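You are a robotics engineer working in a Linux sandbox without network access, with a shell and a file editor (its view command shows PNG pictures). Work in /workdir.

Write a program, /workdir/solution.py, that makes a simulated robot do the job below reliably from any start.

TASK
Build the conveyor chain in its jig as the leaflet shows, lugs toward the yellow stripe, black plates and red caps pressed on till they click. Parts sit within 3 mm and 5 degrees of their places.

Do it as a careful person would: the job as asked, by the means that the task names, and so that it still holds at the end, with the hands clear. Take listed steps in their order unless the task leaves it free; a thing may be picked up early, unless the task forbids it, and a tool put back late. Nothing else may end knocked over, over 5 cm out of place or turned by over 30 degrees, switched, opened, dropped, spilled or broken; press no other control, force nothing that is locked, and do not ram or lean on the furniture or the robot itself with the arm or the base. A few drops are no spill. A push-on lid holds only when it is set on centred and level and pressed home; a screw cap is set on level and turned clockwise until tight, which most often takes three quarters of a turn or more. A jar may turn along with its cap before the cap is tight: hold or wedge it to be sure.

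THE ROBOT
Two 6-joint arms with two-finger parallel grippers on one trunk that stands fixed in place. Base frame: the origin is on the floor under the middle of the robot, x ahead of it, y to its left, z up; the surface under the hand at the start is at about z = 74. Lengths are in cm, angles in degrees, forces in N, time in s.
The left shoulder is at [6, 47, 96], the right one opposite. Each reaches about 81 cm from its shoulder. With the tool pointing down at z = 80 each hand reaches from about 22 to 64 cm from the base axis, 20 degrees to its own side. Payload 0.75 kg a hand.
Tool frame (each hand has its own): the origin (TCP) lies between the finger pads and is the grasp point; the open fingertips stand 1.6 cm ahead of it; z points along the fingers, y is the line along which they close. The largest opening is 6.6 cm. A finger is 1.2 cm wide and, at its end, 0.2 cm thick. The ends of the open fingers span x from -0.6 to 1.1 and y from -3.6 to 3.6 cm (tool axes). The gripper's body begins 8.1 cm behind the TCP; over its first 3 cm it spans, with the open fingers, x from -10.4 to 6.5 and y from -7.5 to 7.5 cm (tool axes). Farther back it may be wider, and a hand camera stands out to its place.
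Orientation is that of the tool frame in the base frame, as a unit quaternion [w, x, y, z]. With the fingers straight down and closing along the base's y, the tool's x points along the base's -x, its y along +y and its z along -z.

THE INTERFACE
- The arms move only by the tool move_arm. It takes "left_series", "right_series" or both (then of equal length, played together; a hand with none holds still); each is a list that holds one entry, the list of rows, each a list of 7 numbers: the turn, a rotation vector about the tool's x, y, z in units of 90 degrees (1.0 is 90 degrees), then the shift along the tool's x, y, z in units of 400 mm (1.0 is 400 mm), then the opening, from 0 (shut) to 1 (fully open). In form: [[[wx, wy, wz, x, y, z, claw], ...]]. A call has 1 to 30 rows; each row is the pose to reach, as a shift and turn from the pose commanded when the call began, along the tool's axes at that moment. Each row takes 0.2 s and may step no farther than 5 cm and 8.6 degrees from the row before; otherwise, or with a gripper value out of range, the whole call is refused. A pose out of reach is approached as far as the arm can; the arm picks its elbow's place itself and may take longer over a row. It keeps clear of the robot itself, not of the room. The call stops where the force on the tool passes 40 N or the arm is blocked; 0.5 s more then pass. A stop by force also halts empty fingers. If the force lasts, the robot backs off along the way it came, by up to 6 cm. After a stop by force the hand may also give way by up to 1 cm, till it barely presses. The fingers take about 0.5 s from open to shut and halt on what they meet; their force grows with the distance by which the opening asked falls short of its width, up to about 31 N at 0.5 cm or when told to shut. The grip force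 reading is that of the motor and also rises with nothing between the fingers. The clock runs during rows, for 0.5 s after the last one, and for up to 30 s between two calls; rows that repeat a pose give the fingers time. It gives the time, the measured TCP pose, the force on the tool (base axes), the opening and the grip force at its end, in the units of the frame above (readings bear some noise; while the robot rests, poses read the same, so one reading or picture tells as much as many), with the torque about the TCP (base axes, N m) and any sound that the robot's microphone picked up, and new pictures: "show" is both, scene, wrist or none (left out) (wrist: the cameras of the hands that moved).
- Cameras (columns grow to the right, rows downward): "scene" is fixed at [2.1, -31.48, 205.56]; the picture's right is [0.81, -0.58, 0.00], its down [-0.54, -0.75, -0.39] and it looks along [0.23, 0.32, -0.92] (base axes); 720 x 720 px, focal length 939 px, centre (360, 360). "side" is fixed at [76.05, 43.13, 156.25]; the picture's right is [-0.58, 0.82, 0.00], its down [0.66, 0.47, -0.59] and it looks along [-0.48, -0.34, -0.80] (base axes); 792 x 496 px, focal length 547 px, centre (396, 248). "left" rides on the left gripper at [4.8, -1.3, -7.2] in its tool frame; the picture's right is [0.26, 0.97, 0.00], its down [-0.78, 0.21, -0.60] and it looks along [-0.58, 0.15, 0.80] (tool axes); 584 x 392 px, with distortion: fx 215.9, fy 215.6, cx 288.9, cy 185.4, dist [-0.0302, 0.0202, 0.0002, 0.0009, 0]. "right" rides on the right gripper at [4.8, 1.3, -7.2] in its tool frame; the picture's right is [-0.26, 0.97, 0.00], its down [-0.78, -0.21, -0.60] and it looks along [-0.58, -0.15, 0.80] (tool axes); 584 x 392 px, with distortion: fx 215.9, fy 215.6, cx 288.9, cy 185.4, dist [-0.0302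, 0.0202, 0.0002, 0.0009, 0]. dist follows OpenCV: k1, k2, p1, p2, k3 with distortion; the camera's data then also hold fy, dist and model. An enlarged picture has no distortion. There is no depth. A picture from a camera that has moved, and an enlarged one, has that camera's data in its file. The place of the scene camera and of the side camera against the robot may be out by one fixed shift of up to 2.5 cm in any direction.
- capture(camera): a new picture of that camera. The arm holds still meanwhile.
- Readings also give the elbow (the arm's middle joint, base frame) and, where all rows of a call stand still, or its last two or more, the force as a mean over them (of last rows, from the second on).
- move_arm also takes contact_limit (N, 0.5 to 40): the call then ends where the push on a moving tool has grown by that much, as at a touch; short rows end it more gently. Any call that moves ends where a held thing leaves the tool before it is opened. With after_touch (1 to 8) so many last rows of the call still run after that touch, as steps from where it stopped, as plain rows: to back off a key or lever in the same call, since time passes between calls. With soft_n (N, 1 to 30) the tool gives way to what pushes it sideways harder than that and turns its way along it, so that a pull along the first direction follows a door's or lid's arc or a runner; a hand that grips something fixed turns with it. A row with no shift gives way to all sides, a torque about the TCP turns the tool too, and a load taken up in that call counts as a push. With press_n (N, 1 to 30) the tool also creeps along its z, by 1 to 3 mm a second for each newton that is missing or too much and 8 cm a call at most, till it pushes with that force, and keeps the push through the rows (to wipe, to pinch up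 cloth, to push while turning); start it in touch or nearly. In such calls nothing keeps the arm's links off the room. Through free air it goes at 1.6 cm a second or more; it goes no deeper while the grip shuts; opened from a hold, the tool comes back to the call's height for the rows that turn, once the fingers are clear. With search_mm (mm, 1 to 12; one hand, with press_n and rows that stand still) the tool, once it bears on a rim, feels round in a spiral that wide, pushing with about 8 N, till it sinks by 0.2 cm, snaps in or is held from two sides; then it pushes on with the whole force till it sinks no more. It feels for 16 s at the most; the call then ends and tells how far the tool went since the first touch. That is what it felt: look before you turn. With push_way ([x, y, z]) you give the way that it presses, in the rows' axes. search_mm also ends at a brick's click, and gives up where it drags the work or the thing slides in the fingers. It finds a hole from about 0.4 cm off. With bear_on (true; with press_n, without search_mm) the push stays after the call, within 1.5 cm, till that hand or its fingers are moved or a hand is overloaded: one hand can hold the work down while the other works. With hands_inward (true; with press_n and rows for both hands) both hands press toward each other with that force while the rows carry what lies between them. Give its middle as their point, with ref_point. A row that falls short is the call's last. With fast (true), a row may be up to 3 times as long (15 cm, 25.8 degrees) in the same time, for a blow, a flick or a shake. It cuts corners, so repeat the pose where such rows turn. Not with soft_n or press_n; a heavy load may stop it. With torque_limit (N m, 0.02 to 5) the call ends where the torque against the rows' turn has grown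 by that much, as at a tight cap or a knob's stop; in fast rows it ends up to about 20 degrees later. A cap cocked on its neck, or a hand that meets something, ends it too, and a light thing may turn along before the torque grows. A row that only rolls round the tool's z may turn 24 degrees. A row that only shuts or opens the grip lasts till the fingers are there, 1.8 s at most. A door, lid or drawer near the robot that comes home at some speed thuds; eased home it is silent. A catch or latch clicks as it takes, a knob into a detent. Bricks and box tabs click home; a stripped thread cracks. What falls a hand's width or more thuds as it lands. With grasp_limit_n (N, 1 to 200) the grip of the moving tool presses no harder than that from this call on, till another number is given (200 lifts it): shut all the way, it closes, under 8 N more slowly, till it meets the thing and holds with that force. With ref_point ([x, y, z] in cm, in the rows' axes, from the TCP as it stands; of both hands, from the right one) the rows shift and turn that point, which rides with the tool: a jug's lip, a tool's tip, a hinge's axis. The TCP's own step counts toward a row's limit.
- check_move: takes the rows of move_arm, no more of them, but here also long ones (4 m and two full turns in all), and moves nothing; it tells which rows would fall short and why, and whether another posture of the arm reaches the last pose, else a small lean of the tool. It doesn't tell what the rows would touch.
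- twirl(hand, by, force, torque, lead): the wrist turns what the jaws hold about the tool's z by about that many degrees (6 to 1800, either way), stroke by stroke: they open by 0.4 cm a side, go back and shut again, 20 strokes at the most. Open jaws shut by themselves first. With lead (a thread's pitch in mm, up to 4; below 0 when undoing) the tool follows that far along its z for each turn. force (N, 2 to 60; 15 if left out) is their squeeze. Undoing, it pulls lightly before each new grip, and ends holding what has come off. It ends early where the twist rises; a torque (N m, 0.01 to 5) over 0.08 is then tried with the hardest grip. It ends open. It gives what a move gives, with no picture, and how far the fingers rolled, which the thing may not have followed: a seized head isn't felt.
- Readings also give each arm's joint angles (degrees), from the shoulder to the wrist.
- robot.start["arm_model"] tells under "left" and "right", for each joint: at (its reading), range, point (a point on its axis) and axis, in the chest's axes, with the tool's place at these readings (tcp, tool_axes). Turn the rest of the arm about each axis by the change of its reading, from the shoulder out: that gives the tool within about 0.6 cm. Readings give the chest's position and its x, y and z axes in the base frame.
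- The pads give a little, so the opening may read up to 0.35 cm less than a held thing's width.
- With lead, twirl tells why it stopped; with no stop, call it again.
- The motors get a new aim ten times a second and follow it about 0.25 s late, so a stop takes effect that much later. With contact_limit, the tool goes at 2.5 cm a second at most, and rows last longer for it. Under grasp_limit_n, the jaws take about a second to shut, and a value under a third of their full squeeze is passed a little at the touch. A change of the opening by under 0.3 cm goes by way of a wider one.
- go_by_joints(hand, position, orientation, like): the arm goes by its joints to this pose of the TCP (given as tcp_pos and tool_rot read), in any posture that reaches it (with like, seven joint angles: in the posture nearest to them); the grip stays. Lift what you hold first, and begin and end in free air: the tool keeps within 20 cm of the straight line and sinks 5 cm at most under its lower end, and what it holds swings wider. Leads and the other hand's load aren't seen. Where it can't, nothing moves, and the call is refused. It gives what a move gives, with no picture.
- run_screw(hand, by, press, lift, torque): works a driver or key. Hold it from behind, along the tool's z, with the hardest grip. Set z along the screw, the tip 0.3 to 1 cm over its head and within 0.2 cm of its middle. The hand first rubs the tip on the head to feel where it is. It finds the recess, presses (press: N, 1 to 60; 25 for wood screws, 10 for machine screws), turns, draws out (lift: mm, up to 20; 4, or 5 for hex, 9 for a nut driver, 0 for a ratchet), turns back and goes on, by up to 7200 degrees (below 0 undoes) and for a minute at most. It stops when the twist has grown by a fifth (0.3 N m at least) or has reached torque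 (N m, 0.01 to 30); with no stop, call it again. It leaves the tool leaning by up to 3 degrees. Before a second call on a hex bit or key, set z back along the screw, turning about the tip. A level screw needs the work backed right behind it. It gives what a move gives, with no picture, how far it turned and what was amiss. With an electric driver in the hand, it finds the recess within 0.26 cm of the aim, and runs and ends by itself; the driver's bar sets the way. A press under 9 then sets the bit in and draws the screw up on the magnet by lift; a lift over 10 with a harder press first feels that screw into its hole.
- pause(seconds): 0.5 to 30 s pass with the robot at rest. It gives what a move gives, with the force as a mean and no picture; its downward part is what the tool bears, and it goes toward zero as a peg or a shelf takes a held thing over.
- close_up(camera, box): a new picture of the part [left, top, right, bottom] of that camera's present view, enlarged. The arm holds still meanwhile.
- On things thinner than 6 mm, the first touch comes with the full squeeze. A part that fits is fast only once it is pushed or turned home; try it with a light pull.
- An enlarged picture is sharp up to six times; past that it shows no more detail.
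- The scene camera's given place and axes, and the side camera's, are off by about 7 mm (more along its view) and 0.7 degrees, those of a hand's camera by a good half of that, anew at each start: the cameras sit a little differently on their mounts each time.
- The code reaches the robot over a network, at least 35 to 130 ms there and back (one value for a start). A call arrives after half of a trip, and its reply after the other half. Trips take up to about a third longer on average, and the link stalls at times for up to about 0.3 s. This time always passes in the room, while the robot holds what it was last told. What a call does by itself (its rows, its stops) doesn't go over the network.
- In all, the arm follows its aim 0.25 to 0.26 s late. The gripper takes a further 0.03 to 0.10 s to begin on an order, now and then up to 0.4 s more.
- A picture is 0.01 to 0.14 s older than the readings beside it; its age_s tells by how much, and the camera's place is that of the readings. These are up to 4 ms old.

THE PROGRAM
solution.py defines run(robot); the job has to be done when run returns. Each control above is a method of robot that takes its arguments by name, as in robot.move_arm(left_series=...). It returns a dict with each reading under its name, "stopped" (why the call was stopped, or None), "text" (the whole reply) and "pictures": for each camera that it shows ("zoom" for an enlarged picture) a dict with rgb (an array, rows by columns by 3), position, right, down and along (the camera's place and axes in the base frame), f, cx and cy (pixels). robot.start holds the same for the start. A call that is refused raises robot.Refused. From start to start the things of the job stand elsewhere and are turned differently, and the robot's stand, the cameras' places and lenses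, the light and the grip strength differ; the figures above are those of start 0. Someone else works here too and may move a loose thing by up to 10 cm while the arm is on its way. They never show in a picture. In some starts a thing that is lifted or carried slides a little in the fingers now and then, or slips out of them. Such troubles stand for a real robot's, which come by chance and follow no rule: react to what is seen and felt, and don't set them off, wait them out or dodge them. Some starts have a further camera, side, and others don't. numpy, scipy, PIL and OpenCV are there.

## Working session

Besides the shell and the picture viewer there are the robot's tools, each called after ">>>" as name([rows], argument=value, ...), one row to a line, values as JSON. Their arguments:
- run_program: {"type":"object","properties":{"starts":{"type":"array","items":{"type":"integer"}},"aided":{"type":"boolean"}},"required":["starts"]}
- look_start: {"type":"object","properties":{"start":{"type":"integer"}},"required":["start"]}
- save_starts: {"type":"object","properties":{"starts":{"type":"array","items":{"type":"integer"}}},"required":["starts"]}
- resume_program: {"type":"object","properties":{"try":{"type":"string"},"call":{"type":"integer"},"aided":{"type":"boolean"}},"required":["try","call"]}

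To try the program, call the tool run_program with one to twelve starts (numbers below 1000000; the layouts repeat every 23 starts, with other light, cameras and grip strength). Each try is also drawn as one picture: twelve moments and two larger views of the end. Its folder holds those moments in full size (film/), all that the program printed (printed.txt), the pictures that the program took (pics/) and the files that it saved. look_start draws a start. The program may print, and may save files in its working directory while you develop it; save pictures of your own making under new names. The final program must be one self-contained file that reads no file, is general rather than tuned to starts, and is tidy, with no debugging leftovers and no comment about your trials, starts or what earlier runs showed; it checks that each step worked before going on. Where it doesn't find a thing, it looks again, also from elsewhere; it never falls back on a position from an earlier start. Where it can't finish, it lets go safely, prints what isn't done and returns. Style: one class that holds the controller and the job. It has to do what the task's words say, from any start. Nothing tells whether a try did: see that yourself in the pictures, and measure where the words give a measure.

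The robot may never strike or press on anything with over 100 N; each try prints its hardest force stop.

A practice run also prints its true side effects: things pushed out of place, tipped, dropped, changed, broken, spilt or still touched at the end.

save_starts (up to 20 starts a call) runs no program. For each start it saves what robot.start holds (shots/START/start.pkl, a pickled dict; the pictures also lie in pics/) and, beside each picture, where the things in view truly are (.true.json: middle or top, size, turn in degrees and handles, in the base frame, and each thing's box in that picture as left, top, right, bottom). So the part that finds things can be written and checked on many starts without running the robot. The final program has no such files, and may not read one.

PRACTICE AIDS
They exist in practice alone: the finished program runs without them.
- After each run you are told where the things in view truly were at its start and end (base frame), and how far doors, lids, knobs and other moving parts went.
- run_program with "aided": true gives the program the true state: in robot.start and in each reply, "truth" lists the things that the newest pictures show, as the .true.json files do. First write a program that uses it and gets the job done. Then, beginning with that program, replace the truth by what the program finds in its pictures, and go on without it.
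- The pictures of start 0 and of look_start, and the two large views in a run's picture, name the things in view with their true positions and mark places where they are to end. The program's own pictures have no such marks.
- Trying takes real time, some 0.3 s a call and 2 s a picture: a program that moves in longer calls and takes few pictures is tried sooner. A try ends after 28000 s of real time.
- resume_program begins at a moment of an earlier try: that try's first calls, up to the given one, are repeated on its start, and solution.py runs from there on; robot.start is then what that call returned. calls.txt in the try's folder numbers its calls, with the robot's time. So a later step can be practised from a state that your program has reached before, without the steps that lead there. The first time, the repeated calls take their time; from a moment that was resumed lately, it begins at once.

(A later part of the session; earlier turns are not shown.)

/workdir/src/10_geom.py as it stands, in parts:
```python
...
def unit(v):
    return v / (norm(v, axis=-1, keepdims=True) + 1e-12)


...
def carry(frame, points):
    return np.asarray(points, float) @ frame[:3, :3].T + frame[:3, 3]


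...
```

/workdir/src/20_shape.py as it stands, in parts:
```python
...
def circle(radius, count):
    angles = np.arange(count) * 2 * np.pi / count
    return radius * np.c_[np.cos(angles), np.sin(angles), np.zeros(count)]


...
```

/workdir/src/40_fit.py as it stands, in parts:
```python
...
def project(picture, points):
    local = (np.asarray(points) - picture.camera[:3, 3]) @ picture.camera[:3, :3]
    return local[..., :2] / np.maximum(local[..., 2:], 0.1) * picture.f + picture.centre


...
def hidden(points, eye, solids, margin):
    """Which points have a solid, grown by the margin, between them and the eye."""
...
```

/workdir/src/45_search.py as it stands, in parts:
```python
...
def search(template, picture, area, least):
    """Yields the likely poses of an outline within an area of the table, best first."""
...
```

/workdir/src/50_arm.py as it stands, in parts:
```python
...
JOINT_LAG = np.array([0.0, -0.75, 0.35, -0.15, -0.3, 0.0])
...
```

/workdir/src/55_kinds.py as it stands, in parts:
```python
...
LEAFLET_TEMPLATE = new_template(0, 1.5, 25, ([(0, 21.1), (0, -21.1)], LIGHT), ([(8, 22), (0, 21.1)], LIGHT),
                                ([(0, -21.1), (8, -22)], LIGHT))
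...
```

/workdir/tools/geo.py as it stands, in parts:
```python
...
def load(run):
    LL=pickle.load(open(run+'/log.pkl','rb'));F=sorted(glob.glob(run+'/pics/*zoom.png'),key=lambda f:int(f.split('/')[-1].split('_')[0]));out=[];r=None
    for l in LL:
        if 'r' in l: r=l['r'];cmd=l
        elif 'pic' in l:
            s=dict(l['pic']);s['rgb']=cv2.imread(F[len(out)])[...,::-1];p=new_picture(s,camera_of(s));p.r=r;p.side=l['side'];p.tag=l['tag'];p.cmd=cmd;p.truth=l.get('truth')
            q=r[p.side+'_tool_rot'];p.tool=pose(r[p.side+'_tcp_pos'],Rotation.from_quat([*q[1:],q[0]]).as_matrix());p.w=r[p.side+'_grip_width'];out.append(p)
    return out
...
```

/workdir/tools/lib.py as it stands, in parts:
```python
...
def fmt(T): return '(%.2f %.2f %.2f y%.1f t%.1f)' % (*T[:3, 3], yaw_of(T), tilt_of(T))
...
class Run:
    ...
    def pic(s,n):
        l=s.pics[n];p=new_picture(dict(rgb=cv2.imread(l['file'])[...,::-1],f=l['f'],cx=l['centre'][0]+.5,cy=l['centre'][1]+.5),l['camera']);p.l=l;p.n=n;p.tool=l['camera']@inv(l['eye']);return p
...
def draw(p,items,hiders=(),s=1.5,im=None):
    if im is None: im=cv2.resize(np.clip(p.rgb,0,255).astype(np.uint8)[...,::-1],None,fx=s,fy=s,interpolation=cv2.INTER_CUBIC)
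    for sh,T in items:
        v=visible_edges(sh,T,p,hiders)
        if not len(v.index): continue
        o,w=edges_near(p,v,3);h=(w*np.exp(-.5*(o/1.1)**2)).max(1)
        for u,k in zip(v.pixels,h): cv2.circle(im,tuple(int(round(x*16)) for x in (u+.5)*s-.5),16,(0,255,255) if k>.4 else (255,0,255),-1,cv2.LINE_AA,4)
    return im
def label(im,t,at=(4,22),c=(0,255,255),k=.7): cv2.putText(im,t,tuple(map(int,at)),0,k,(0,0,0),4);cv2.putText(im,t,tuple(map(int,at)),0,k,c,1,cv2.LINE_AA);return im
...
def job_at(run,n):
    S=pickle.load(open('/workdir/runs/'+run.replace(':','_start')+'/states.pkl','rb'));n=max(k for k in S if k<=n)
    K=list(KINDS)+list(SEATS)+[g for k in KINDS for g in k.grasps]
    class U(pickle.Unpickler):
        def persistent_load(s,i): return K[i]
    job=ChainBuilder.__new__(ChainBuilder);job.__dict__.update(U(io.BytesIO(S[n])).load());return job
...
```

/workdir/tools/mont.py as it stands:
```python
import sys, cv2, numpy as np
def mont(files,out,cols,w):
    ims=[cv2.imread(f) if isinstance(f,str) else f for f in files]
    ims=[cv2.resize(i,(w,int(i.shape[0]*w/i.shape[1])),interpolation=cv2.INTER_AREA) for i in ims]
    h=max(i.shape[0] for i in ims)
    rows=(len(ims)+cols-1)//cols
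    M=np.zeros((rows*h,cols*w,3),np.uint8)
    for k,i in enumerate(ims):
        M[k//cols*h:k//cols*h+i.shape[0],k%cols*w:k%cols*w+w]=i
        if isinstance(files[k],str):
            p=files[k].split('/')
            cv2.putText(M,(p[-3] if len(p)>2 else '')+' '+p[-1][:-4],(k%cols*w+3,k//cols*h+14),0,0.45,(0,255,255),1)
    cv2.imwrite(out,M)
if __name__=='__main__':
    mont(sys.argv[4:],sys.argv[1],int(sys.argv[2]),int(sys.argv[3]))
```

View /workdir/tmp/a.jpg

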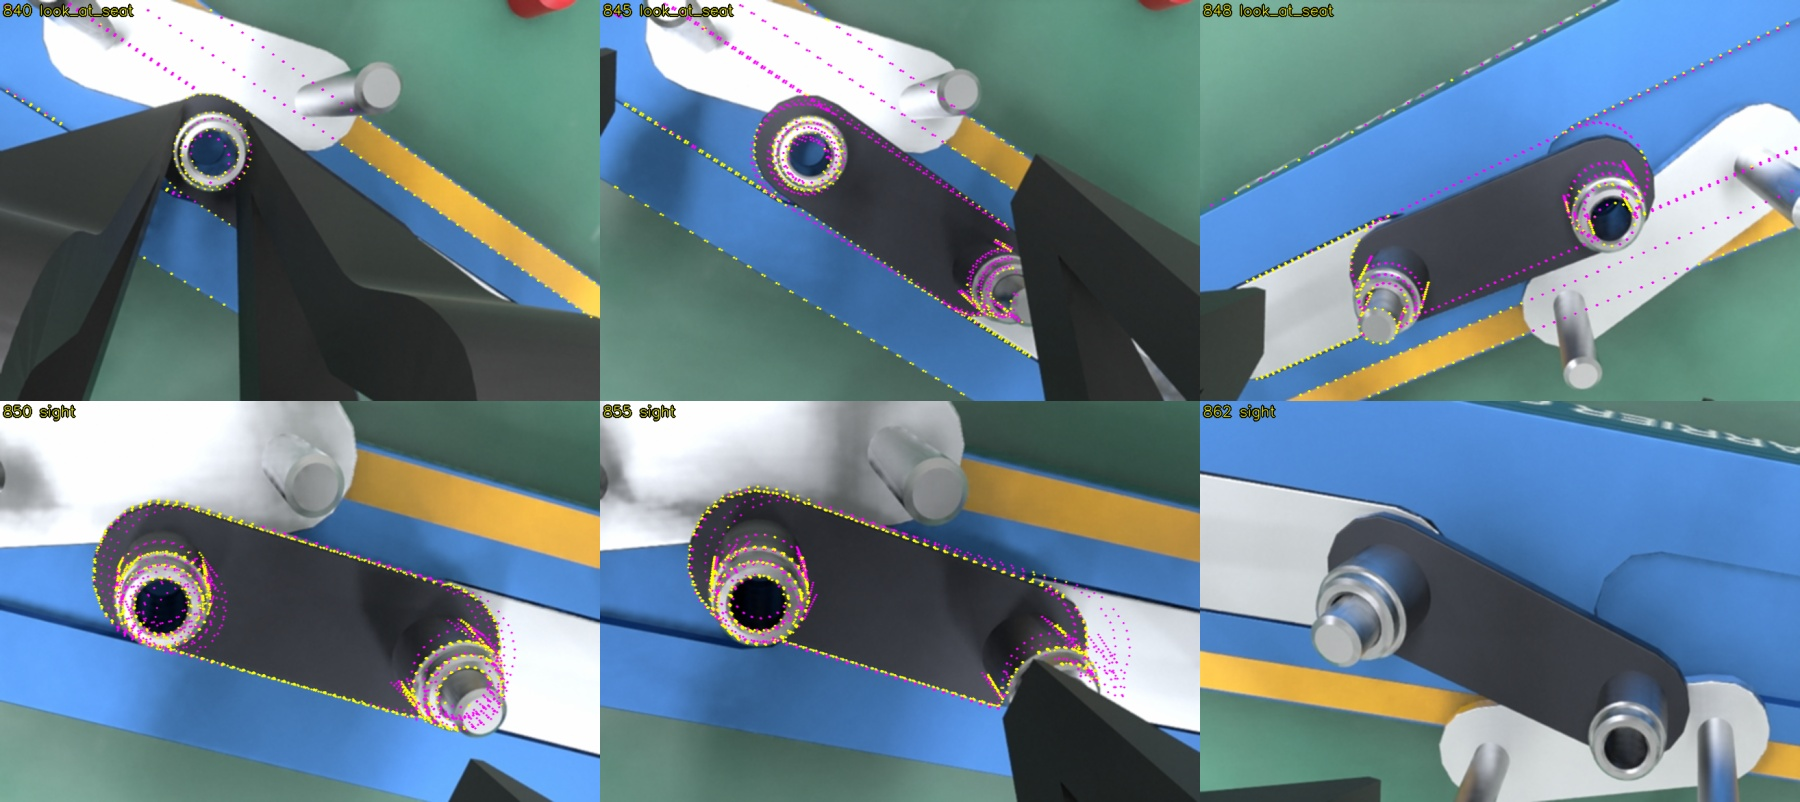

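```bash
cd /workdir && cat > tmp/t.py <<'E'
exec(open('/workdir/tools/lib.py').read())
R=Run('020:17');job=job_at('020:17',200)
P=np.array([[63.2,-10.3,75.5]])
print(fmt(job.jig),job.leaflet[0][1].round(1).tolist())
ims=[]
for n,l in R.pics.items():
    if l['who'].startswith('scan') and n<160:
        p=R.pic(n);u=project(p,P)[0]
        if (u>0).all() and (u<p.size).all():
            m=P+2*unit(P-p.camera[:3,3])
            print(n,u,p.camera[:3,3],hidden(m,p.camera[:3,3],job.leaflet,.3))
            im=draw(p,[]);cv2.circle(im,tuple((u*1.5).astype(int).tolist()),40,(0,0,255),1);ims.append(label(im,str(n)))
mont(ims,'tmp/a.jpg',2,700)
E
python3 tmp/t.py; W=150 ./lg 021:16 262 275 'miss'; W=150 ./lg 020:24 0 2000 | grep -B22 -A3 pop | grep -v -E "fit jig|miss"
```

```text
(47.00 4.00 76.00 y-95.0 t0.0) [[62.2, -14.3, 73.0], [68.4, 28.3, 73.0], [62.2, -14.3, 74.0], [68.4, 28.3, 74.0], [77.1, -16.4, 100.0], [83.3, 26.1, 100.0], [82.0, -17.2, 73.0], [88.2, 25.4, 73.0]]
26 [335.97 362.02] [ 35.5  -11.   113.69] [ True]
30 [308.53 194.5 ] [ 42.36 -16.06 112.1 ] [ True]
[262] l land<settle<line_up 7 (42.16 12.19 82.40 y-176.4 t14.7) lag [ 0.1 0.2 0.8 -0.2 -0.7 0.4] F [-1.3, 0.1, 3.7] w 1.43
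[263] fit bush link watch_held<watch_seat<line_up s=0.65 n=199 (42.29 9.53 80.16 y91.1 t0.2) <-0.3 -0.4 -0.4 | -0.01 -0.00 0.02>
[263] fit jig locate<watch_seat<line_up s=0.63 n=356 (42.35 9.66 76.00 y-88.7 t0.0) <-0.0 0.0 0.0 | 0.01 -0.01 0.00>
[264] l land<enter<insert 9 (42.31 12.08 82.09 y-175.7 t14.8) lag [ 0. 0.8 1. -0.1 -0.6 0.4] F [-0.3, 1.6, 7.9] w 1.45
[265] fit bush link watch_held<watch_seat<enter s=0.53 n=188 (42.36 9.38 79.97 y89.4 t2.9) <-2.3 -0.3 -2.1 | -0.13 -0.06 0.07>
[265] fit bush link watch_held<watch_seat<enter s=0.64 n=186 (42.37 9.38 80.02 y89.3 t3.0) <-2.7 -0.4 -2.1 | -0.10 -0.10 0.14>
[265] fit bush link watch_held<watch_seat<enter s=0.63 n=185 (42.37 9.38 80.02 y89.3 t3.1) <-0.0 -0.1 -0.0 | -0.00 -0.00 -0.00>
[265] fit bush link watch_held<watch_seat<enter s=0.46 n=192 (42.32 9.50 79.61 y89.9 t1.1) <1.5 -9.2 -1.8 | 0.02 -0.05 -0.30>
[265] fit bush link watch_held<watch_seat<enter s=0.49 n=189 (42.33 9.57 79.68 y89.5 t2.4) <1.4 -0.1 -0.4 | 0.01 0.07 0.06>
[265] fit bush link watch_held<watch_seat<enter s=0.35 n=188 (42.74 9.32 79.54 y93.0 t8.8) <-3.6 3.1 1.3 | -0.19 -0.21 -0.27>
[265] fit bush link watch_held<watch_seat<enter s=0.34 n=190 (42.74 9.28 79.50 y93.2 t9.2) <-0.8 -0.1 0.2 | -0.00 -0.04 -0.04>
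[265] fit bush link watch_held<watch_seat<enter s=0.29 n=182 (41.55 9.06 79.92 y95.5 t25.2) <-6.8 2.2 3.7 | -0.22 -0.36 -0.22>
[265] fit bush link watch_held<watch_seat<enter s=0.31 n=178 (41.56 9.09 79.94 y95.2 t24.7) <0.6 -0.3 -0.2 | 0.01 0.04 0.03>
[265] fit bush link watch_held<watch_seat<enter s=0.33 n=139 (42.50 9.68 80.51 y89.2 t16.5) <-0.7 1.4 -1.2 | 0.06 0.19 0.53>
[265] fit bush link watch_held<watch_seat<enter s=0.34 n=137 (42.51 9.70 80.53 y89.3 t16.4) <0.6 0.1 0.1 | 0.00 0.02 0.02>
[265] fit bush link watch_held<watch_seat<enter s=0.21 n=216 (42.31 9.52 80.21 y90.9 t33.9) <3.2 1.6 -2.7 | 0.02 0.18 0.07>
[265] fit bush link watch_held<watch_seat<enter s=0.21 n=217 (42.32 9.52 80.26 y90.5 t33.8) <-0.1 -0.1 -0.4 | 0.01 -0.00 0.05>
[265] fit bush link watch_held<watch_seat<enter s=0.36 n=114 (42.62 9.41 79.26 y89.6 t38.7) <-5.8 -6.4 -0.1 | 0.04 -0.36 -0.74>
[265] fit bush link watch_held<watch_seat<enter s=0.38 n=115 (42.63 9.39 79.22 y89.8 t39.2) <-0.5 -0.5 0.2 | 0.01 -0.02 -0.04>
[265] fit jig locate<watch_seat<enter s=0.68 n=345 (42.36 9.66 75.99 y-88.7 t0.0) <-0.0 0.0 0.0 | 0.03 -0.01 -0.01>
[266] l rub2<enter<insert 28 (42.17 11.90 81.73 y-175.5 t14.7) lag [0.1 0.6 0.6 0.3 0.5 0.5] F [1.0, -1.0, 6.0] w 1.41
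[267] fit bush link watch_held<watch_seat<enter s=0.34 n=183 (42.15 9.17 79.60 y88.8 t1.7) <2.2 -0.5 -0.6 | -0.06 0.04 -0.03>
[267] fit bush link watch_held<watch_seat<enter s=0.37 n=176 (41.98 9.29 79.48 y85.7 t1.8) <5.4 0.1 -3.7 | -0.17 0.18 -0.18>
[267] fit bush link watch_held<watch_seat<enter s=0.38 n=175 (41.96 9.27 79.47 y85.7 t1.5) <-0.3 0.4 -0.0 | -0.02 -0.02 -0.01>
[267] fit bush link watch_held<watch_seat<enter s=0.31 n=190 (42.06 8.83 79.70 y94.7 t11.1) <-3.8 -3.2 4.8 | 0.05 -0.14 -0.06>
[267] fit bush link watch_held<watch_seat<enter s=0.34 n=202 (42.04 8.82 79.71 y94.8 t11.6) <-0.4 0.2 0.0 | -0.01 -0.01 0.00>
[267] fit bush link watch_held<watch_seat<enter s=0.32 n=187 (42.70 8.97 79.57 y92.6 t13.8) <-3.4 -1.1 3.5 | 0.13 -0.09 -0.01>
[267] fit bush link watch_held<watch_seat<enter s=0.33 n=186 (42.70 8.97 79.54 y92.8 t13.7) <0.2 0.1 0.1 | 0.00 0.00 -0.03>
[267] fit bush link watch_held<watch_seat<enter s=0.27 n=189 (41.97 8.77 79.67 y93.9 t13.2) <-3.2 -10.9 4.5 | 0.30 -0.27 -0.22>
[267] fit bush link watch_held<watch_seat<enter s=0.28 n=188 (41.97 8.76 79.67 y94.2 t14.1) <-1.4 -0.2 0.3 | -0.00 -0.01 -0.00>
[267] fit bush link watch_held<watch_seat<enter s=0.32 n=189 (42.68 9.02 79.40 y93.0 t12.7) <-2.9 9.9 3.4 | -0.22 -0.10 -0.14>
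[267] fit bush link watch_held<watch_seat<enter s=0.33 n=186 (42.68 9.02 79.36 y92.9 t12.8) <0.3 -0.2 -0.1 | -0.00 0.00 -0.04>
[267] fit bush link watch_held<watch_seat<enter s=0.24 n=189 (41.45 8.67 80.31 y94.4 t29.6) <-9.3 -12.2 5.0 | 0.31 -0.38 0.10>
[267] fit bush link watch_held<watch_seat<enter s=0.27 n=194 (41.54 8.63 80.29 y94.5 t28.1) <-1.1 -2.7 0.9 | 0.10 -0.04 -0.03>
[267] fit bush link watch_held<watch_seat<enter s=0.20 n=164 (43.28 9.22 80.02 y85.7 t34.3) <1.8 2.8 -3.2 | -0.00 0.11 0.41>
[267] fit bush link watch_held<watch_seat<enter s=0.20 n=170 (43.32 9.25 79.98 y86.6 t34.6) <0.6 -0.3 0.8 | 0.04 0.03 -0.04>
[267] TROUBLE the bush link was not made out in the fingers
[268] l free<recover<fill 3 (41.55 12.62 82.32 y-176.5 t13.4) lag [ 0.1 -1.2 -0.2 0. 0.2 0.3] F [2.5, -3.3, -4.4] w 1.4
[269] l free<recover<fill 3 (41.38 12.73 84.56 y-176.8 t13.0) lag [ 0.1 -1.3 -0.6 0. 0.1 0.2] F [1.0, -1.2, -4.7] w 1.4
[270] l swing<travel<set_down 6 (30.25 9.25 80.01 y-175.9 t15.1) lag [ 0. 0.6 0.4 -0.1 -0.7 -0. ] F [-0.5, -0.4, 1.3] w 1.4
[271] fit bush link watch_held<look_at_held<set_down s=0.36 n=174 (30.21 6.70 77.68 y86.6 t3.7) <3.4 -1.6 -3.4 | -0.13 0.09 -0.05>
[271] fit bush link watch_held<look_at_held<set_down s=0.68 n=147 (30.00 6.71 77.75 y81.3 t3.4) <3.4 -1.9 -8.7 | -0.31 0.17 -0.01>
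[271] fit bush link watch_held<look_at_held<set_down s=0.67 n=150 (30.00 6.70 77.75 y81.3 t3.4) <-0.0 0.0 -0.0 | -0.00 -0.00 -0.00>
[272] l land<settle<set_down 7 (30.37 9.26 77.69 y-166.2 t12.4) lag [ 0. 0.3 0.7 -0.5 -0.6 0.5] F [0.2, -1.0, 1.3] w 1.4
[273] l land<set_down<put_aside 9 (30.28 9.21 76.85 y-166.4 t12.0) lag [-0.1 0.4 0.5 -0.1 -0.4 0.2] F [0.4, 0.0, 1.3] w 1.4
[274] REPLY None {'left hand out of reach, approached as far as the arm can': "row 4 (row 4: the arm would meet the robot's body; short by 0.3 cm and 
[274] l land<set_down<put_aside 9 (30.16 9.24 76.85 y-166.6 t13.2) lag [ 0.7 1. 1.2 -1.3 -3. 1.3] F [-0.2, 1.6, 0.8] w 1.4
[274] TROUBLE the left arm stopped: out of reach
[275] l free<recover<fill 3 (29.84 9.65 77.99 y-166.9 t12.9) lag [ 0. -1.6 -0.2 0.2 0.3 0.1] F [0.4, -1.6, -3.6] w 1.4
[799] r move<enter<insert 1 (46.90 1.72 81.45 y-148.3 t16.5) lag [-0.1 0.5 0.9 -0.2 -0.7 -0.2] F [0.7, 1.6, 7.3] w 1.4
[800] fit cap watch_held<watch_seat<enter s=0.79 n=73 (47.23 1.87 79.46 y-147.9 t0.9) <-0.6 0.7 0.0 | -0.02 -0.01 -0.01>
[800] ENTRY cap [3] 3.7 0 h=3.46 <-0.9 0.2 -0.1 | -0.08 0.13 0.66> 
[801] r move<press_home<insert 3 (46.84 1.65 80.86 y-148.5 t16.1) lag [-0.1 0.9 1.2 0.1 -0.5 -0. ] F [-1.3, -1.3, 7.7] w 1.4
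[802] fit cap watch_held<watch_seat<press_home s=0.72 n=72 (47.17 1.82 78.93 y-148.0 t1.9) <-0.5 0.5 0.0 | 0.01 0.00 0.05>
[802] PUSH 5 h=2.93 
[803] r move<press_home<insert 5 (46.86 1.65 80.85 y-148.8 t16.1) lag [-0. 1.5 1.2 0.3 0.2 -0.2] F [-4.6, -4.8, 11.6] w 1.4
[804] fit cap watch_held<watch_seat<press_home s=0.72 n=72 (47.16 1.83 78.93 y-148.1 t2.9) <-0.6 0.6 0.0 | -0.01 -0.01 0.02>
[804] PUSH 9 h=2.93 
[805] r move<press_home<insert 8 (46.85 1.60 80.80 y-149.3 t15.8) lag [ 0.1 2.1 1.5 0.2 0.4 -0.1] F [5.5, 6.6, 16.1] w 1.4
[806] fit cap watch_held<watch_seat<press_home s=0.76 n=72 (47.08 1.78 78.85 y-148.3 t4.7) <-0.6 1.0 0.0 | -0.04 -0.02 -0.02>
[806] PUSH 13 h=2.85 
[807] REPLY None {'heard': 'snap'}
[807] r move<press_home<insert 12 (46.82 1.53 80.75 y-149.9 t15.5) lag [ 0.1 2. 1.7 0.2 0.8 -0.2] F [6.2, 5.9, 14.9] w 1.4
[808] fit cap watch_held<watch_seat<press_home s=0.79 n=72 (47.01 1.72 78.85 y-148.5 t4.8) <0.3 -0.8 -0.0 | 0.03 0.01 0.04>
[808] PUSH 17 h=2.85 click
[809] r move<leave<insert 3 (46.85 1.53 80.78 y-149.7 t15.3) lag [-0.1 -1. 0.8 -0.2 -0.8 0. ] F [-2.8, -3.8, -5.0] w 1.4
[810] REPLY None {'heard': 'pop'}
[810] r set_opening<let_go<leave 1 (46.81 1.58 80.68 y-149.8 t15.6) lag [-0.1 -0.8 0.1 -0.3 0. 0. ] F [6.1, 8.5, -0.5] w 2.3
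[811] r move<leave<insert 3 (46.84 1.62 84.36 y-149.9 t15.5) lag [-0.1 -1.8 0.5 -0.1 -0.5 -0.3] F [0.7, 1.4, -3.3] w 2.3
[812] r set_opening<check_seat<fill 1 (46.82 1.73 84.67 y-149.5 t15.6) lag [-0.1 -1.8 1. -0.4 -0.9 0.2] F [7.5, 8.5, -2.6] w 6.55
```

View /workdir/tmp/a.jpg

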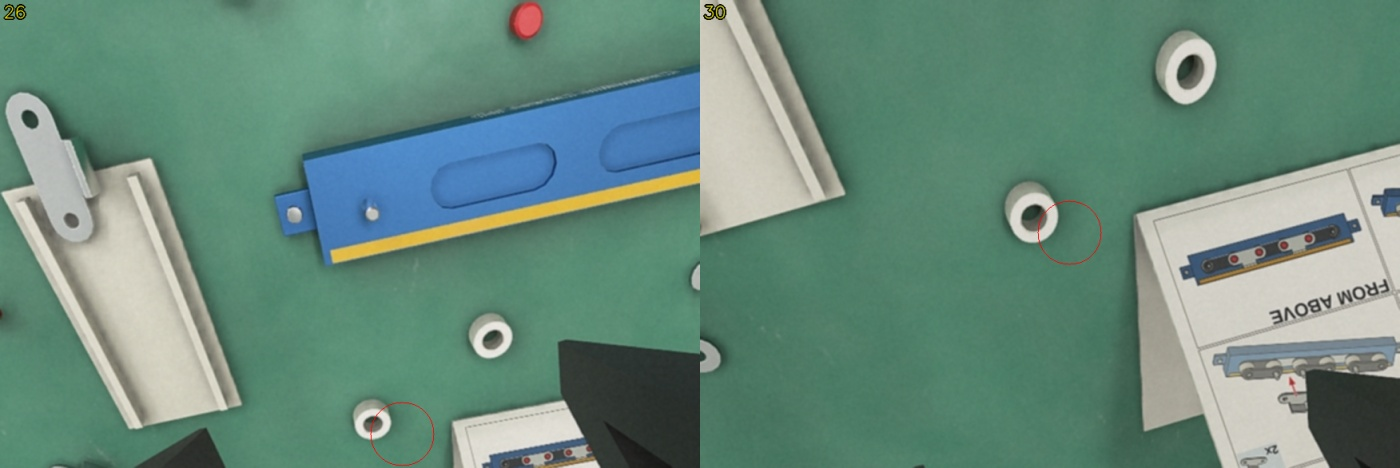

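```bash
cd /workdir && cat > tmp/t.py <<'E'
exec(open('/workdir/tools/lib.py').read())
ims=[]
for r in ['018:%d'%k for k in range(1,9)]+['020:%d'%k for k in range(9,20)]+['016:0']:
    R=Run(r)
    for n,l in R.pics.items():
        if l['who'].startswith('find_leaflet'):
            p=R.pic(n);im=draw(p,[],s=1)
            spot=l['jig'][:2,3]+(22,0)
            for frame in search(LEAFLET_TEMPLATE, p, spot + [[-1, -1], [1, 1]], 0.6):
                u=project(p,carry(frame,[(7,-21,12),(0,-21,0),(0,21,0),(7,21,12)]))
                cv2.polylines(im,[u.astype(np.int32)],False,(0,0,255),2);print(r,fmt(frame),(frame[:2,3]-l['jig'][:2,3]).round(1));break
            ims.append(label(im,r));break
mont(ims,'tmp/a.jpg',5,380)
E
python3 tmp/t.py
```

```text
018:1 (64.00 3.67 74.00 y8.3 t0.0) [17. -1.]
018:2 (62.67 11.00 74.00 y-4.2 t0.0) [21.  -0.3]
018:3 (68.67 5.00 74.00 y12.5 t0.0) [19.7 -1. ]
018:4 (65.00 1.67 74.00 y12.5 t0.0) [18.3 -1.7]
018:5 (61.33 10.00 74.00 y4.2 t0.0) [19.7 -1.7]
018:6 (68.67 10.33 74.00 y-8.3 t0.0) [21.7  1. ]
018:7 (60.00 -0.33 74.00 y4.2 t0.0) [19. -9.]
018:8 (57.33 6.00 74.00 y4.2 t0.0) [15.7 -1. ]
020:9 (56.67 18.00 74.00 y4.2 t0.0) [18.3  9.7]
020:10 (70.67 13.67 74.00 y12.5 t0.0) [21.   0.3]
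020:11 (63.00 9.33 74.00 y4.2 t0.0) [21.   4.3]
020:12 (62.67 12.00 74.00 y4.2 t0.0) [20.3  5. ]
020:13 (68.67 10.00 74.00 y0.0 t0.0) [21.7  5. ]
020:14 (66.67 2.33 74.00 y0.0 t0.0) [21. -1.]
020:15 (71.33 4.00 74.00 y12.5 t0.0) [22.3 -1. ]
020:16 (58.00 19.67 74.00 y4.2 t0.0) [15.7  9.7]
020:17 (65.33 7.00 74.00 y-8.3 t0.0) [18.3  3. ]
020:18 (63.67 7.00 74.00 y12.5 t0.0) [22.3 -1.7]
020:19 (68.67 8.33 74.00 y0.0 t0.0) [20.3  4.3]
016:0 (62.67 6.33 74.00 y4.2 t0.0) [19.7  3.7]
```

View /workdir/tmp/a.jpg

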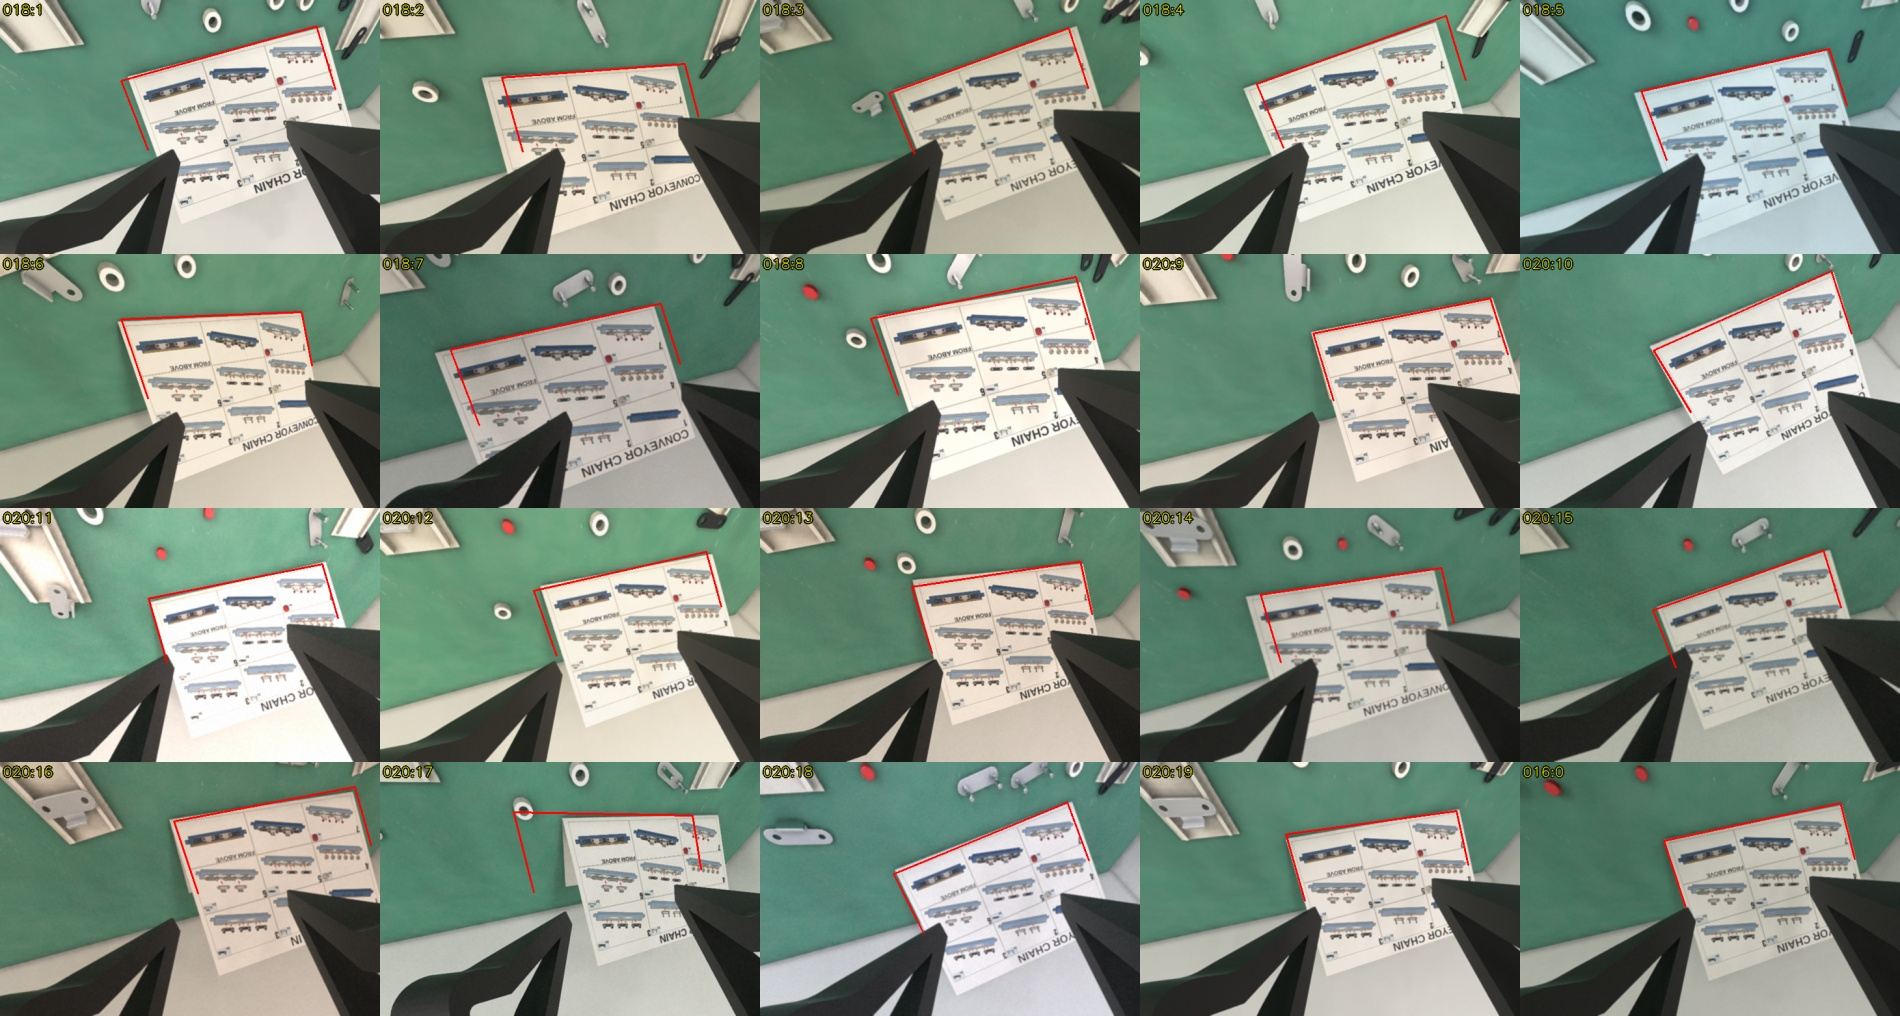

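```bash
cd /workdir && cat > tmp/t.py <<'E'
exec(open('/workdir/tools/lib.py').read())
import re
lags=[];miss=[]
for k in list(range(9,20))+[24]:
    L=pickle.load(open('runs/020_start%d/log.pkl'%k,'rb'))
    lags+=[l['lag']-JOINT_LAG for l in L if l['what']=='move']
    miss+=[(l['miss'][5],k,l['n']) for l in L if l['what']=='move' and 'miss' in l and l['who'].startswith('land<settle')]
print(np.percentile(lags,[0,.5,5,95,99.5,100],axis=0))
miss.sort();print(np.array(miss[:8]).tolist(),np.percentile([m[0] for m in miss],[1,5,50,95,99]))
E
python3 tmp/t.py; cat runs/020_*/log.txt | grep -E "ENTRY cap|ENTRY black|PUSH (5|9|13|17)" | awk '/ENTRY cap/{printf "\nC"} /ENTRY black/{printf "\nK"} /PUSH/{printf " %s:%s%s",$3,substr($4,3),substr($5,1,1)}' | grep : | sort | tr '\n' ';'
```

```text
[[-0.55 -2.36 -1.46 -1.95 -1.9  -2.5 ]
 [-0.27 -1.35 -0.7  -1.03 -0.87 -1.23]
 [-0.15 -0.38 -0.42 -0.52 -0.33 -0.5 ]
 [ 0.11  0.66  0.39  0.69  0.33  0.29]
 [ 0.28  1.62  1.43  1.92  0.58  0.64]
 [ 0.4   1.79  3.55  3.83  1.02  1.21]]
[[-1.9436386192588628, 14.0, 729.0], [-1.932970017353611, 14.0, 629.0], [-1.7952839197817099, 14.0, 384.0], [-1.7862408428305656, 14.0, 143.0], [-1.6364261429336295, 14.0, 348.0], [-1.6216789877145175, 14.0, 155.0], [-1.5893140838791453, 14.0, 666.0], [-1.5665757618650247, 14.0, 587.0]] [-0.96 -0.29 -0.02  0.25  0.44]
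C 5:2.75c;C 5:2.75c;C 5:2.77c;C 5:2.77c;C 5:2.79c;C 5:2.81 9:2.78c;C 5:2.81c;C 5:2.82c;C 5:2.82c;C 5:2.83 9:2.77c;C 5:2.83 9:2.79c;C 5:2.83c;C 5:2.83c;C 5:2.83c;C 5:2.84c;C 5:2.84c;C 5:2.85c;C 5:2.85c;C 5:2.85c;C 5:2.85c;C 5:2.86 9:2.75c;C 5:2.86 9:2.79c;C 5:2.86c;C 5:2.86c;C 5:2.87 9:2.78c;C 5:2.90 9:2.81c;C 5:2.91 9:2.85c;C 5:2.91c;C 5:2.92 9:2.83c;C 5:2.93 9:2.93 13:2.85 17:2.85c;C 5:2.94 9:2.85c;C 5:2.95 9:2.85c;C 5:2.95 9:2.87c;C 5:2.95 9:2.89c;C 5:2.97 9:2.87c;C 5:3.01 9:2.92c;K 5:1.99c;K 5:2.00c;K 5:2.01c;K 5:2.01c;K 5:2.01c;K 5:2.01c;K 5:2.02c;K 5:2.04c;K 5:2.04c;K 5:2.04c;K 5:2.04c;K 5:2.04c;K 5:2.05c;K 5:2.05c;K 5:2.05c;K 5:2.05c;K 5:2.05c;K 5:2.06c;K 5:2.06c;K 5:2.06c;K 5:2.07c;K 5:2.09c;K 5:2.10c;K 5:2.10c;K 5:2.10c;K 5:2.11c;K 5:2.13 9:2.09 13:2.07 17:2.34;K 5:2.23c;
```

```bash
cd /workdir && W=150 ./lg 020:14 141 148 'fit'; W=150 ./lg 020:14 727 733 'fit'; cat > tmp/t.py <<'E'
exec(open('/workdir/tools/lib.py').read())
for k in list(range(9,20))+[24]:
    L=pickle.load(open('runs/020_start%d/log.pkl'%k,'rb'))
    o=[]
    for side in 'left','right':
        g=np.array([l['lag']-JOINT_LAG for l in L if l['what']=='move' and l['side']==side and l['who'].startswith(('land<enter','land<pick'))])
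        o.append('%s sd %s'%(g.mean(0).round(1),g.std(0).round(1)))
    print(k,*o)
E
python3 tmp/t.py
```

```text
[141] l swing<travel<approach 6 (52.88 2.48 85.39 y159.3 t25.7) lag [-0.1 2. 0.3 1. -0. -0.1] F [0.1, -0.8, 2.4] w 6.59
[143] l land<settle<pick 8 (53.38 2.15 81.57 y158.8 t25.4) lag [ 0.1 1.5 1.2 0.7 -0.6 -0.2] F [1.4, -0.4, 2.4] w 6.59
[143] miss <1.8 0.8 0.1 | -0.30 0.52 -1.79> elbow 38
[144] l land<settle<pick 6 (52.84 2.67 79.68 y158.2 t23.6) lag [ 0.2 1.5 0.6 0.7 -0.6 -0.2] F [-7.1, 8.0, 0.6] w 6.59
[144] miss <-0.0 -0.4 0.1 | 0.24 -0.01 0.11> elbow 39
[146] l land<settle<pick 7 (53.22 2.59 80.36 y158.5 t24.6) lag [ 0.3 1.7 0.9 0.4 -0.5 0.2] F [-0.5, 0.4, 2.3] w 6.59
[146] miss <0.3 0.5 -0.2 | -0.15 0.12 -0.41> elbow 39
[147] l land<settle<pick 7 (53.07 2.69 79.95 y158.1 t23.9) lag [ 0.2 1.5 1.1 0.7 -0.7 -0.2] F [0.1, -0.8, 2.1] w 6.59
[147] miss <-0.0 -0.1 0.2 | 0.00 0.02 0.00> elbow 39
[148] l land<pick<advance 10 (53.08 2.63 76.51 y158.0 t23.9) lag [ 0.2 1.6 1.2 1. -0.6 -0.7] F [0.9, -2.1, 1.0] w 6.59
[148] miss <0.2 -0.1 0.4 | -0.01 0.08 -0.06> elbow 39
[727] l swing<travel<approach 15 (38.77 -7.22 84.75 y-60.4 t17.9) lag [ 0.1 1.8 0.9 0.1 -0.4 -0.2] F [0.3, 0.1, 1.5] w 6.59
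[729] l land<settle<pick 8 (39.60 -7.29 79.64 y-64.5 t17.9) lag [ 0.2 1.3 2. -0.1 -1.1 0.3] F [1.3, -1.1, 2.1] w 6.59
[729] miss <1.7 0.9 -0.0 | -0.42 0.70 -1.94> elbow 39
[730] l land<settle<pick 6 (39.13 -6.59 77.89 y-64.9 t16.1) lag [ 0.4 1.6 1.2 -0.6 -0.6 0.2] F [-0.9, 1.2, 2.4] w 6.59
[730] miss <-0.1 0.5 0.3 | 0.05 -0.01 -0.19> elbow 41
[732] l land<settle<pick 6 (39.17 -6.62 77.39 y-64.4 t16.0) lag [ 0.1 1.4 1.8 -0.1 -1.2 0.1] F [0.4, -1.2, 1.9] w 3.08
[732] miss <0.1 -0.2 -0.0 | -0.07 -0.01 -0.21> elbow 40
[733] l land<settle<pick 7 (39.08 -6.69 77.09 y-64.7 t16.4) lag [ 0.1 1.4 1.3 0.3 -0.5 -0.4] F [-0.9, 1.3, 0.9] w 3.08
[733] miss <0.4 -0.0 0.3 | 0.02 0.05 0.09> elbow 41
9 [-0.   0.2 -0.2 -0.   0.  -0.1] sd [0.1 0.1 0.2 0.2 0.1 0.2] nan sd nan
10 [-0.  -0.1  0.1 -0.3  0.   0.2] sd [0.1 0.2 0.2 0.3 0.2 0.2] [-0.   0.1 -0.  -0.2  0.   0. ] sd [0.  0.1 0.1 0.2 0.2 0.1]
11 [-0.   0.2 -0.3  0.2 -0.  -0.2] sd [0.1 0.3 0.2 0.3 0.2 0.3] [ 0.1 -0.3  0.5 -0.  -0.2  0.1] sd [0.1 0.4 0.4 0.3 0.3 0.3]
12 [-0.1 -0.  -0.1 -0.  -0.1 -0.1] sd [0.1 0.2 0.2 0.2 0.2 0.1] [-0.1  0.3 -0.3 -0.2  0.3  0. ] sd [0.1 0.1 0.1 0.3 0.2 0.2]
13 [-0.  -0.1  0.   0.2  0.  -0.1] sd [0.1 0.2 0.2 0.2 0.2 0.2] [ 0.   0.1 -0.2 -0.3  0.1  0.2] sd [0.  0.2 0.2 0.3 0.2 0.1]
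14 [ 0.   1.3  0.1  1.2  0.2 -0.7] sd [0.1 0.4 0.2 0.7 0.2 0.5] [ 0.   0.1 -0.1 -0.4  0.1  0. ] sd [0.  0.2 0.2 0.3 0.2 0.2]
15 [-0.  -0.1 -0.2 -0.   0.  -0.1] sd [0.1 0.2 0.2 0.2 0.1 0.2] [-0.   0.4 -0.4 -0.3  0.2  0. ] sd [0.  0.2 0.3 0.3 0.2 0.2]
16 [ 0.   0.  -0.   0.3  0.1 -0.1] sd [0.1 0.2 0.2 0.4 0.2 0.2] [ 0.   0.   0.1  0.3 -0.  -0.1] sd [0.1 0.2 0.1 0.2 0.2 0.2]
17 [-0.  -0.   0.5  0.2 -0.4 -0.2] sd [0.1 0.6 0.8 0.3 0.5 0.3] [ 0.   0.1 -0.1  0.2  0.  -0.2] sd [0.  0.1 0.2 0.3 0.1 0.3]
18 [-0.  -0.1 -0.  -0.   0.  -0.1] sd [0.1 0.2 0.2 0.3 0.2 0.2] [-0.   0.2 -0.1 -0.1  0.1 -0. ] sd [0.1 0.2 0.2 0.3 0.1 0.3]
19 [ 0.   0.3 -0.1  0.2 -0.  -0.1] sd [0.1 0.4 0.3 0.2 0.3 0.2] [-0.1 -0.  -0.  -0.1 -0.   0. ] sd [0.1 0.2 0.2 0.1 0.1 0.1]
24 [-0.1 -0.1 -0.  -0.4  0.1  0.1] sd [0.1 0.2 0.2 0.3 0.2 0.2] [-0.   0.2 -0.2 -0.3  0.1  0.2] sd [0.1 0.1 0.2 0.4 0.2 0.3]/workdir/tmp/t.py:7: RuntimeWarning: Mean of empty slice.
  o.append('%s sd %s'%(g.mean(0).round(1),g.std(0).round(1)))
numpy/_core/_methods.py:144: RuntimeWarning: invalid value encountered in scalar divide
  ret = ret.dtype.type(ret / rcount)
numpy/_core/_methods.py:222: RuntimeWarning: Degrees of freedom <= 0 for slice
  ret = _var(a, axis=axis, dtype=dtype, out=out, ddof=ddof,
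numpy/_core/_methods.py:180: RuntimeWarning: invalid value encountered in divide
  arrmean = um.true_divide(arrmean, div, out=arrmean,
numpy/_core/_methods.py:214: RuntimeWarning: invalid value encountered in scalar divide
  ret = ret.dtype.type(ret / rcount)
```

```bash
cd /workdir && W=140 ./lg 020:14 0 141 'fit|FOUND' | grep -E '\] l |REPLY|TROUBLE' | head -32; ./sm 020:17 | cut -c1-600
```

```text
[1] l swing<park<travel 7 (31.96 39.79 98.44 y-0.2 t1.3) lag [ 0.2 -0.7 0.7 0.5 -0.4 -0.2] F [4.4, 0.0, 0.9] w 6.59
[49] l swing<travel<calibrate 5 (41.36 29.78 87.98 y0.0 t0.8) lag [-0.1 0.7 -0.9 0.7 0.3 -0.5] F [-3.5, 1.9, 0.1] w 6.59
[50] l set_opening<find_fingers<calibrate 1 (41.55 29.73 87.92 y0.2 t0.6) lag [-0. 0.2 -0.3 0.5 -0. -0.2] F [-1.1, 1.4, 0.9] w 1.48
[52] l set_opening<find_fingers<calibrate 1 (41.56 29.73 87.92 y0.2 t0.6) lag [-0. 0.2 -0.3 0.5 -0. -0.2] F [-2.8, 1.2, -0.2] w 3.98
[54] l set_opening<calibrate<prepare 1 (41.57 29.72 87.93 y0.3 t0.6) lag [-0. 0.2 -0.4 0.4 0.1 0. ] F [-2.2, 0.5, -0.2] w 6.59
[55] l swing<travel<find_jig 7 (38.65 7.26 102.06 y-0.2 t3.8) lag [ 0.1 0.1 0. 0.2 -0.3 -0.2] F [-4.2, 6.4, -3.0] w 6.59
[57] l swing<travel<calibrate 4 (44.64 7.35 92.11 y0.1 t0.3) lag [-0.1 -0.5 1.2 0.2 -1.3 0. ] F [-6.6, 6.3, -0.2] w 6.59
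[59] l swing<travel<calibrate 6 (45.54 13.11 87.01 y40.1 t0.3) lag [ 0.2 -1.6 0.8 0.2 -0.4 -0.2] F [7.3, -5.6, -1.0] w 6.59
[61] l swing<travel<calibrate 13 (43.86 1.23 87.01 y-49.9 t12.2) lag [-0.1 -0.2 0.6 -0. -0.7 0.4] F [-5.6, 6.9, -0.6] w 6.59
[63] l swing<travel<calibrate 13 (45.69 11.49 86.90 y-139.8 t0.5) lag [ 0.1 -1.9 1. 0.2 -0.5 0.3] F [4.3, -4.2, -1.4] w 6.59
[65] l swing<travel<scan 19 (26.85 15.52 106.30 y0.0 t0.7) lag [-0.4 -0.8 0.2 0.2 0.3 -0.4] F [3.4, -4.2, 1.0] w 6.59
[70] l swing<travel<scan 4 (41.22 17.00 105.87 y0.3 t3.9) lag [-0.2 0.5 -0.9 0.1 0.4 0.1] F [-6.7, 4.6, -2.6] w 6.59
[73] l swing<travel<scan 3 (51.40 19.82 105.79 y1.1 t15.5) lag [-0.3 0.1 -0.3 0.2 -0.8 0. ] F [-6.9, 3.3, -2.9] w 6.59
[75] l swing<travel<scan 6 (52.53 40.46 105.86 y0.4 t12.0) lag [-0.5 -1.7 0.7 0.9 -0.2 -0.3] F [10.1, -0.6, 1.7] w 6.59
[79] l swing<travel<scan 3 (43.05 39.33 106.13 y0.1 t0.6) lag [-0.5 -1.6 1. 0.6 -0.1 -0.4] F [6.8, -0.4, 1.6] w 6.59
[82] l swing<travel<scan 4 (29.05 38.73 106.31 y0.1 t3.1) lag [-0.9 -0.9 0.7 0.9 0.2 -0.9] F [4.6, -1.4, 0.6] w 6.59
[86] l swing<travel<approach 9 (35.22 18.85 83.61 y-47.0 t7.6) lag [-0. 0.5 0.4 0.4 -0.3 -0.2] F [1.1, 0.8, 1.7] w 6.59
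[88] l land<settle<pick 7 (35.80 18.52 79.84 y-46.9 t7.7) lag [ 0.4 0.4 0.5 -0.2 -0.3 0.3] F [1.4, -0.6, 1.5] w 6.59
[90] l land<settle<pick 7 (36.01 18.63 80.08 y-47.0 t8.0) lag [ 0.1 0.3 0.7 0.1 -0.6 -0.3] F [0.6, -0.1, 2.6] w 6.59
[91] l land<pick<advance 10 (35.93 18.57 76.54 y-47.0 t7.9) lag [ 0.3 0.4 0.6 0. -0.5 -0.2] F [0.2, -0.4, 1.4] w 6.59
[92] l set_opening<pick<advance 1 (35.93 18.58 76.51 y-46.9 t8.0) lag [ 0.2 0.3 0.7 0.2 -0.6 -0.3] F [-0.5, 0.4, 6.2] w 5.73
[93] l move<pick<advance 3 (35.95 18.56 79.13 y-46.8 t8.1) lag [-0. -1.5 0.1 0.3 -0.4 -0.2] F [0.6, -0.3, -5.2] w 5.73
[95] l swing<travel<insert 21 (45.07 8.46 80.57 y-175.1 t7.1) lag [-0.1 0.1 1. 0.2 -1.1 -0.1] F [0.8, -1.0, 1.6] w 5.73
[98] l land<settle<line_up 6 (44.90 8.29 78.78 y-175.5 t7.0) lag [ 0.3 0.1 0.7 -0.3 -0.7 0.3] F [-0.8, -0.6, 1.2] w 5.73
[99] l land<settle<line_up 7 (45.04 8.29 78.88 y-175.6 t7.2) lag [ 0.3 0.1 0.7 -0.1 -0.5 0.1] F [-0.1, -0.5, 1.7] w 5.73
[101] l land<settle<line_up 7 (45.05 8.43 78.76 y-175.6 t7.0) lag [ 0.2 -0. 0.8 -0.1 -0.7 -0.1] F [0.8, -1.1, 1.0] w 5.73
[103] l land<enter<insert 9 (45.16 8.27 78.56 y-175.5 t7.2) lag [ 0.2 0.3 1.2 0. -1.1 -0.1] F [-3.0, 2.7, 6.9] w 5.73
[104] l rub<enter<insert 28 (45.21 8.50 78.08 y-175.7 t7.1) lag [-0.1 0. 0.7 0.1 -0.4 -0.6] F [0.1, 1.2, 5.1] w 5.73
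[106] l move<press_home<insert 2 (45.20 8.50 78.07 y-175.7 t7.3) lag [-0.2 0.3 0.3 0.2 -0.4 -0.7] F [-0.1, 0.9, 4.4] w 5.73
[108] l move<leave<insert 1 (45.18 8.51 78.08 y-175.7 t7.2) lag [-0.2 -0.7 0.2 0.4 -0.3 -0.7] F [-2.8, 1.9, -2.6] w 5.73
[109] l set_opening<let_go<leave 1 (45.20 8.46 78.10 y-175.6 t7.4) lag [-0.1 -0.6 0.2 0.2 -0.2 -0.4] F [1.1, -1.1, -0.9] w 6.59
[110] l move<leave<insert 3 (45.17 8.42 81.71 y-175.5 t7.1) lag [ 0. -1.8 0.5 0.2 -0.8 0. ] F [0.0, -0.1, -3.1] w 6.59
start17: [2353242] | P1 l112 ok | P3 l146 !157:held thing left tool! l164 ok | B0 l190 e2 ok | B2 l231 ok | B4 l267 ok | R0 l309 ok | R1 r343> l361 ok | R2 r394 e2 !426:R has slid in fingers! ok | R3 r431 ok | R4 r460>(10) r476 ok
```

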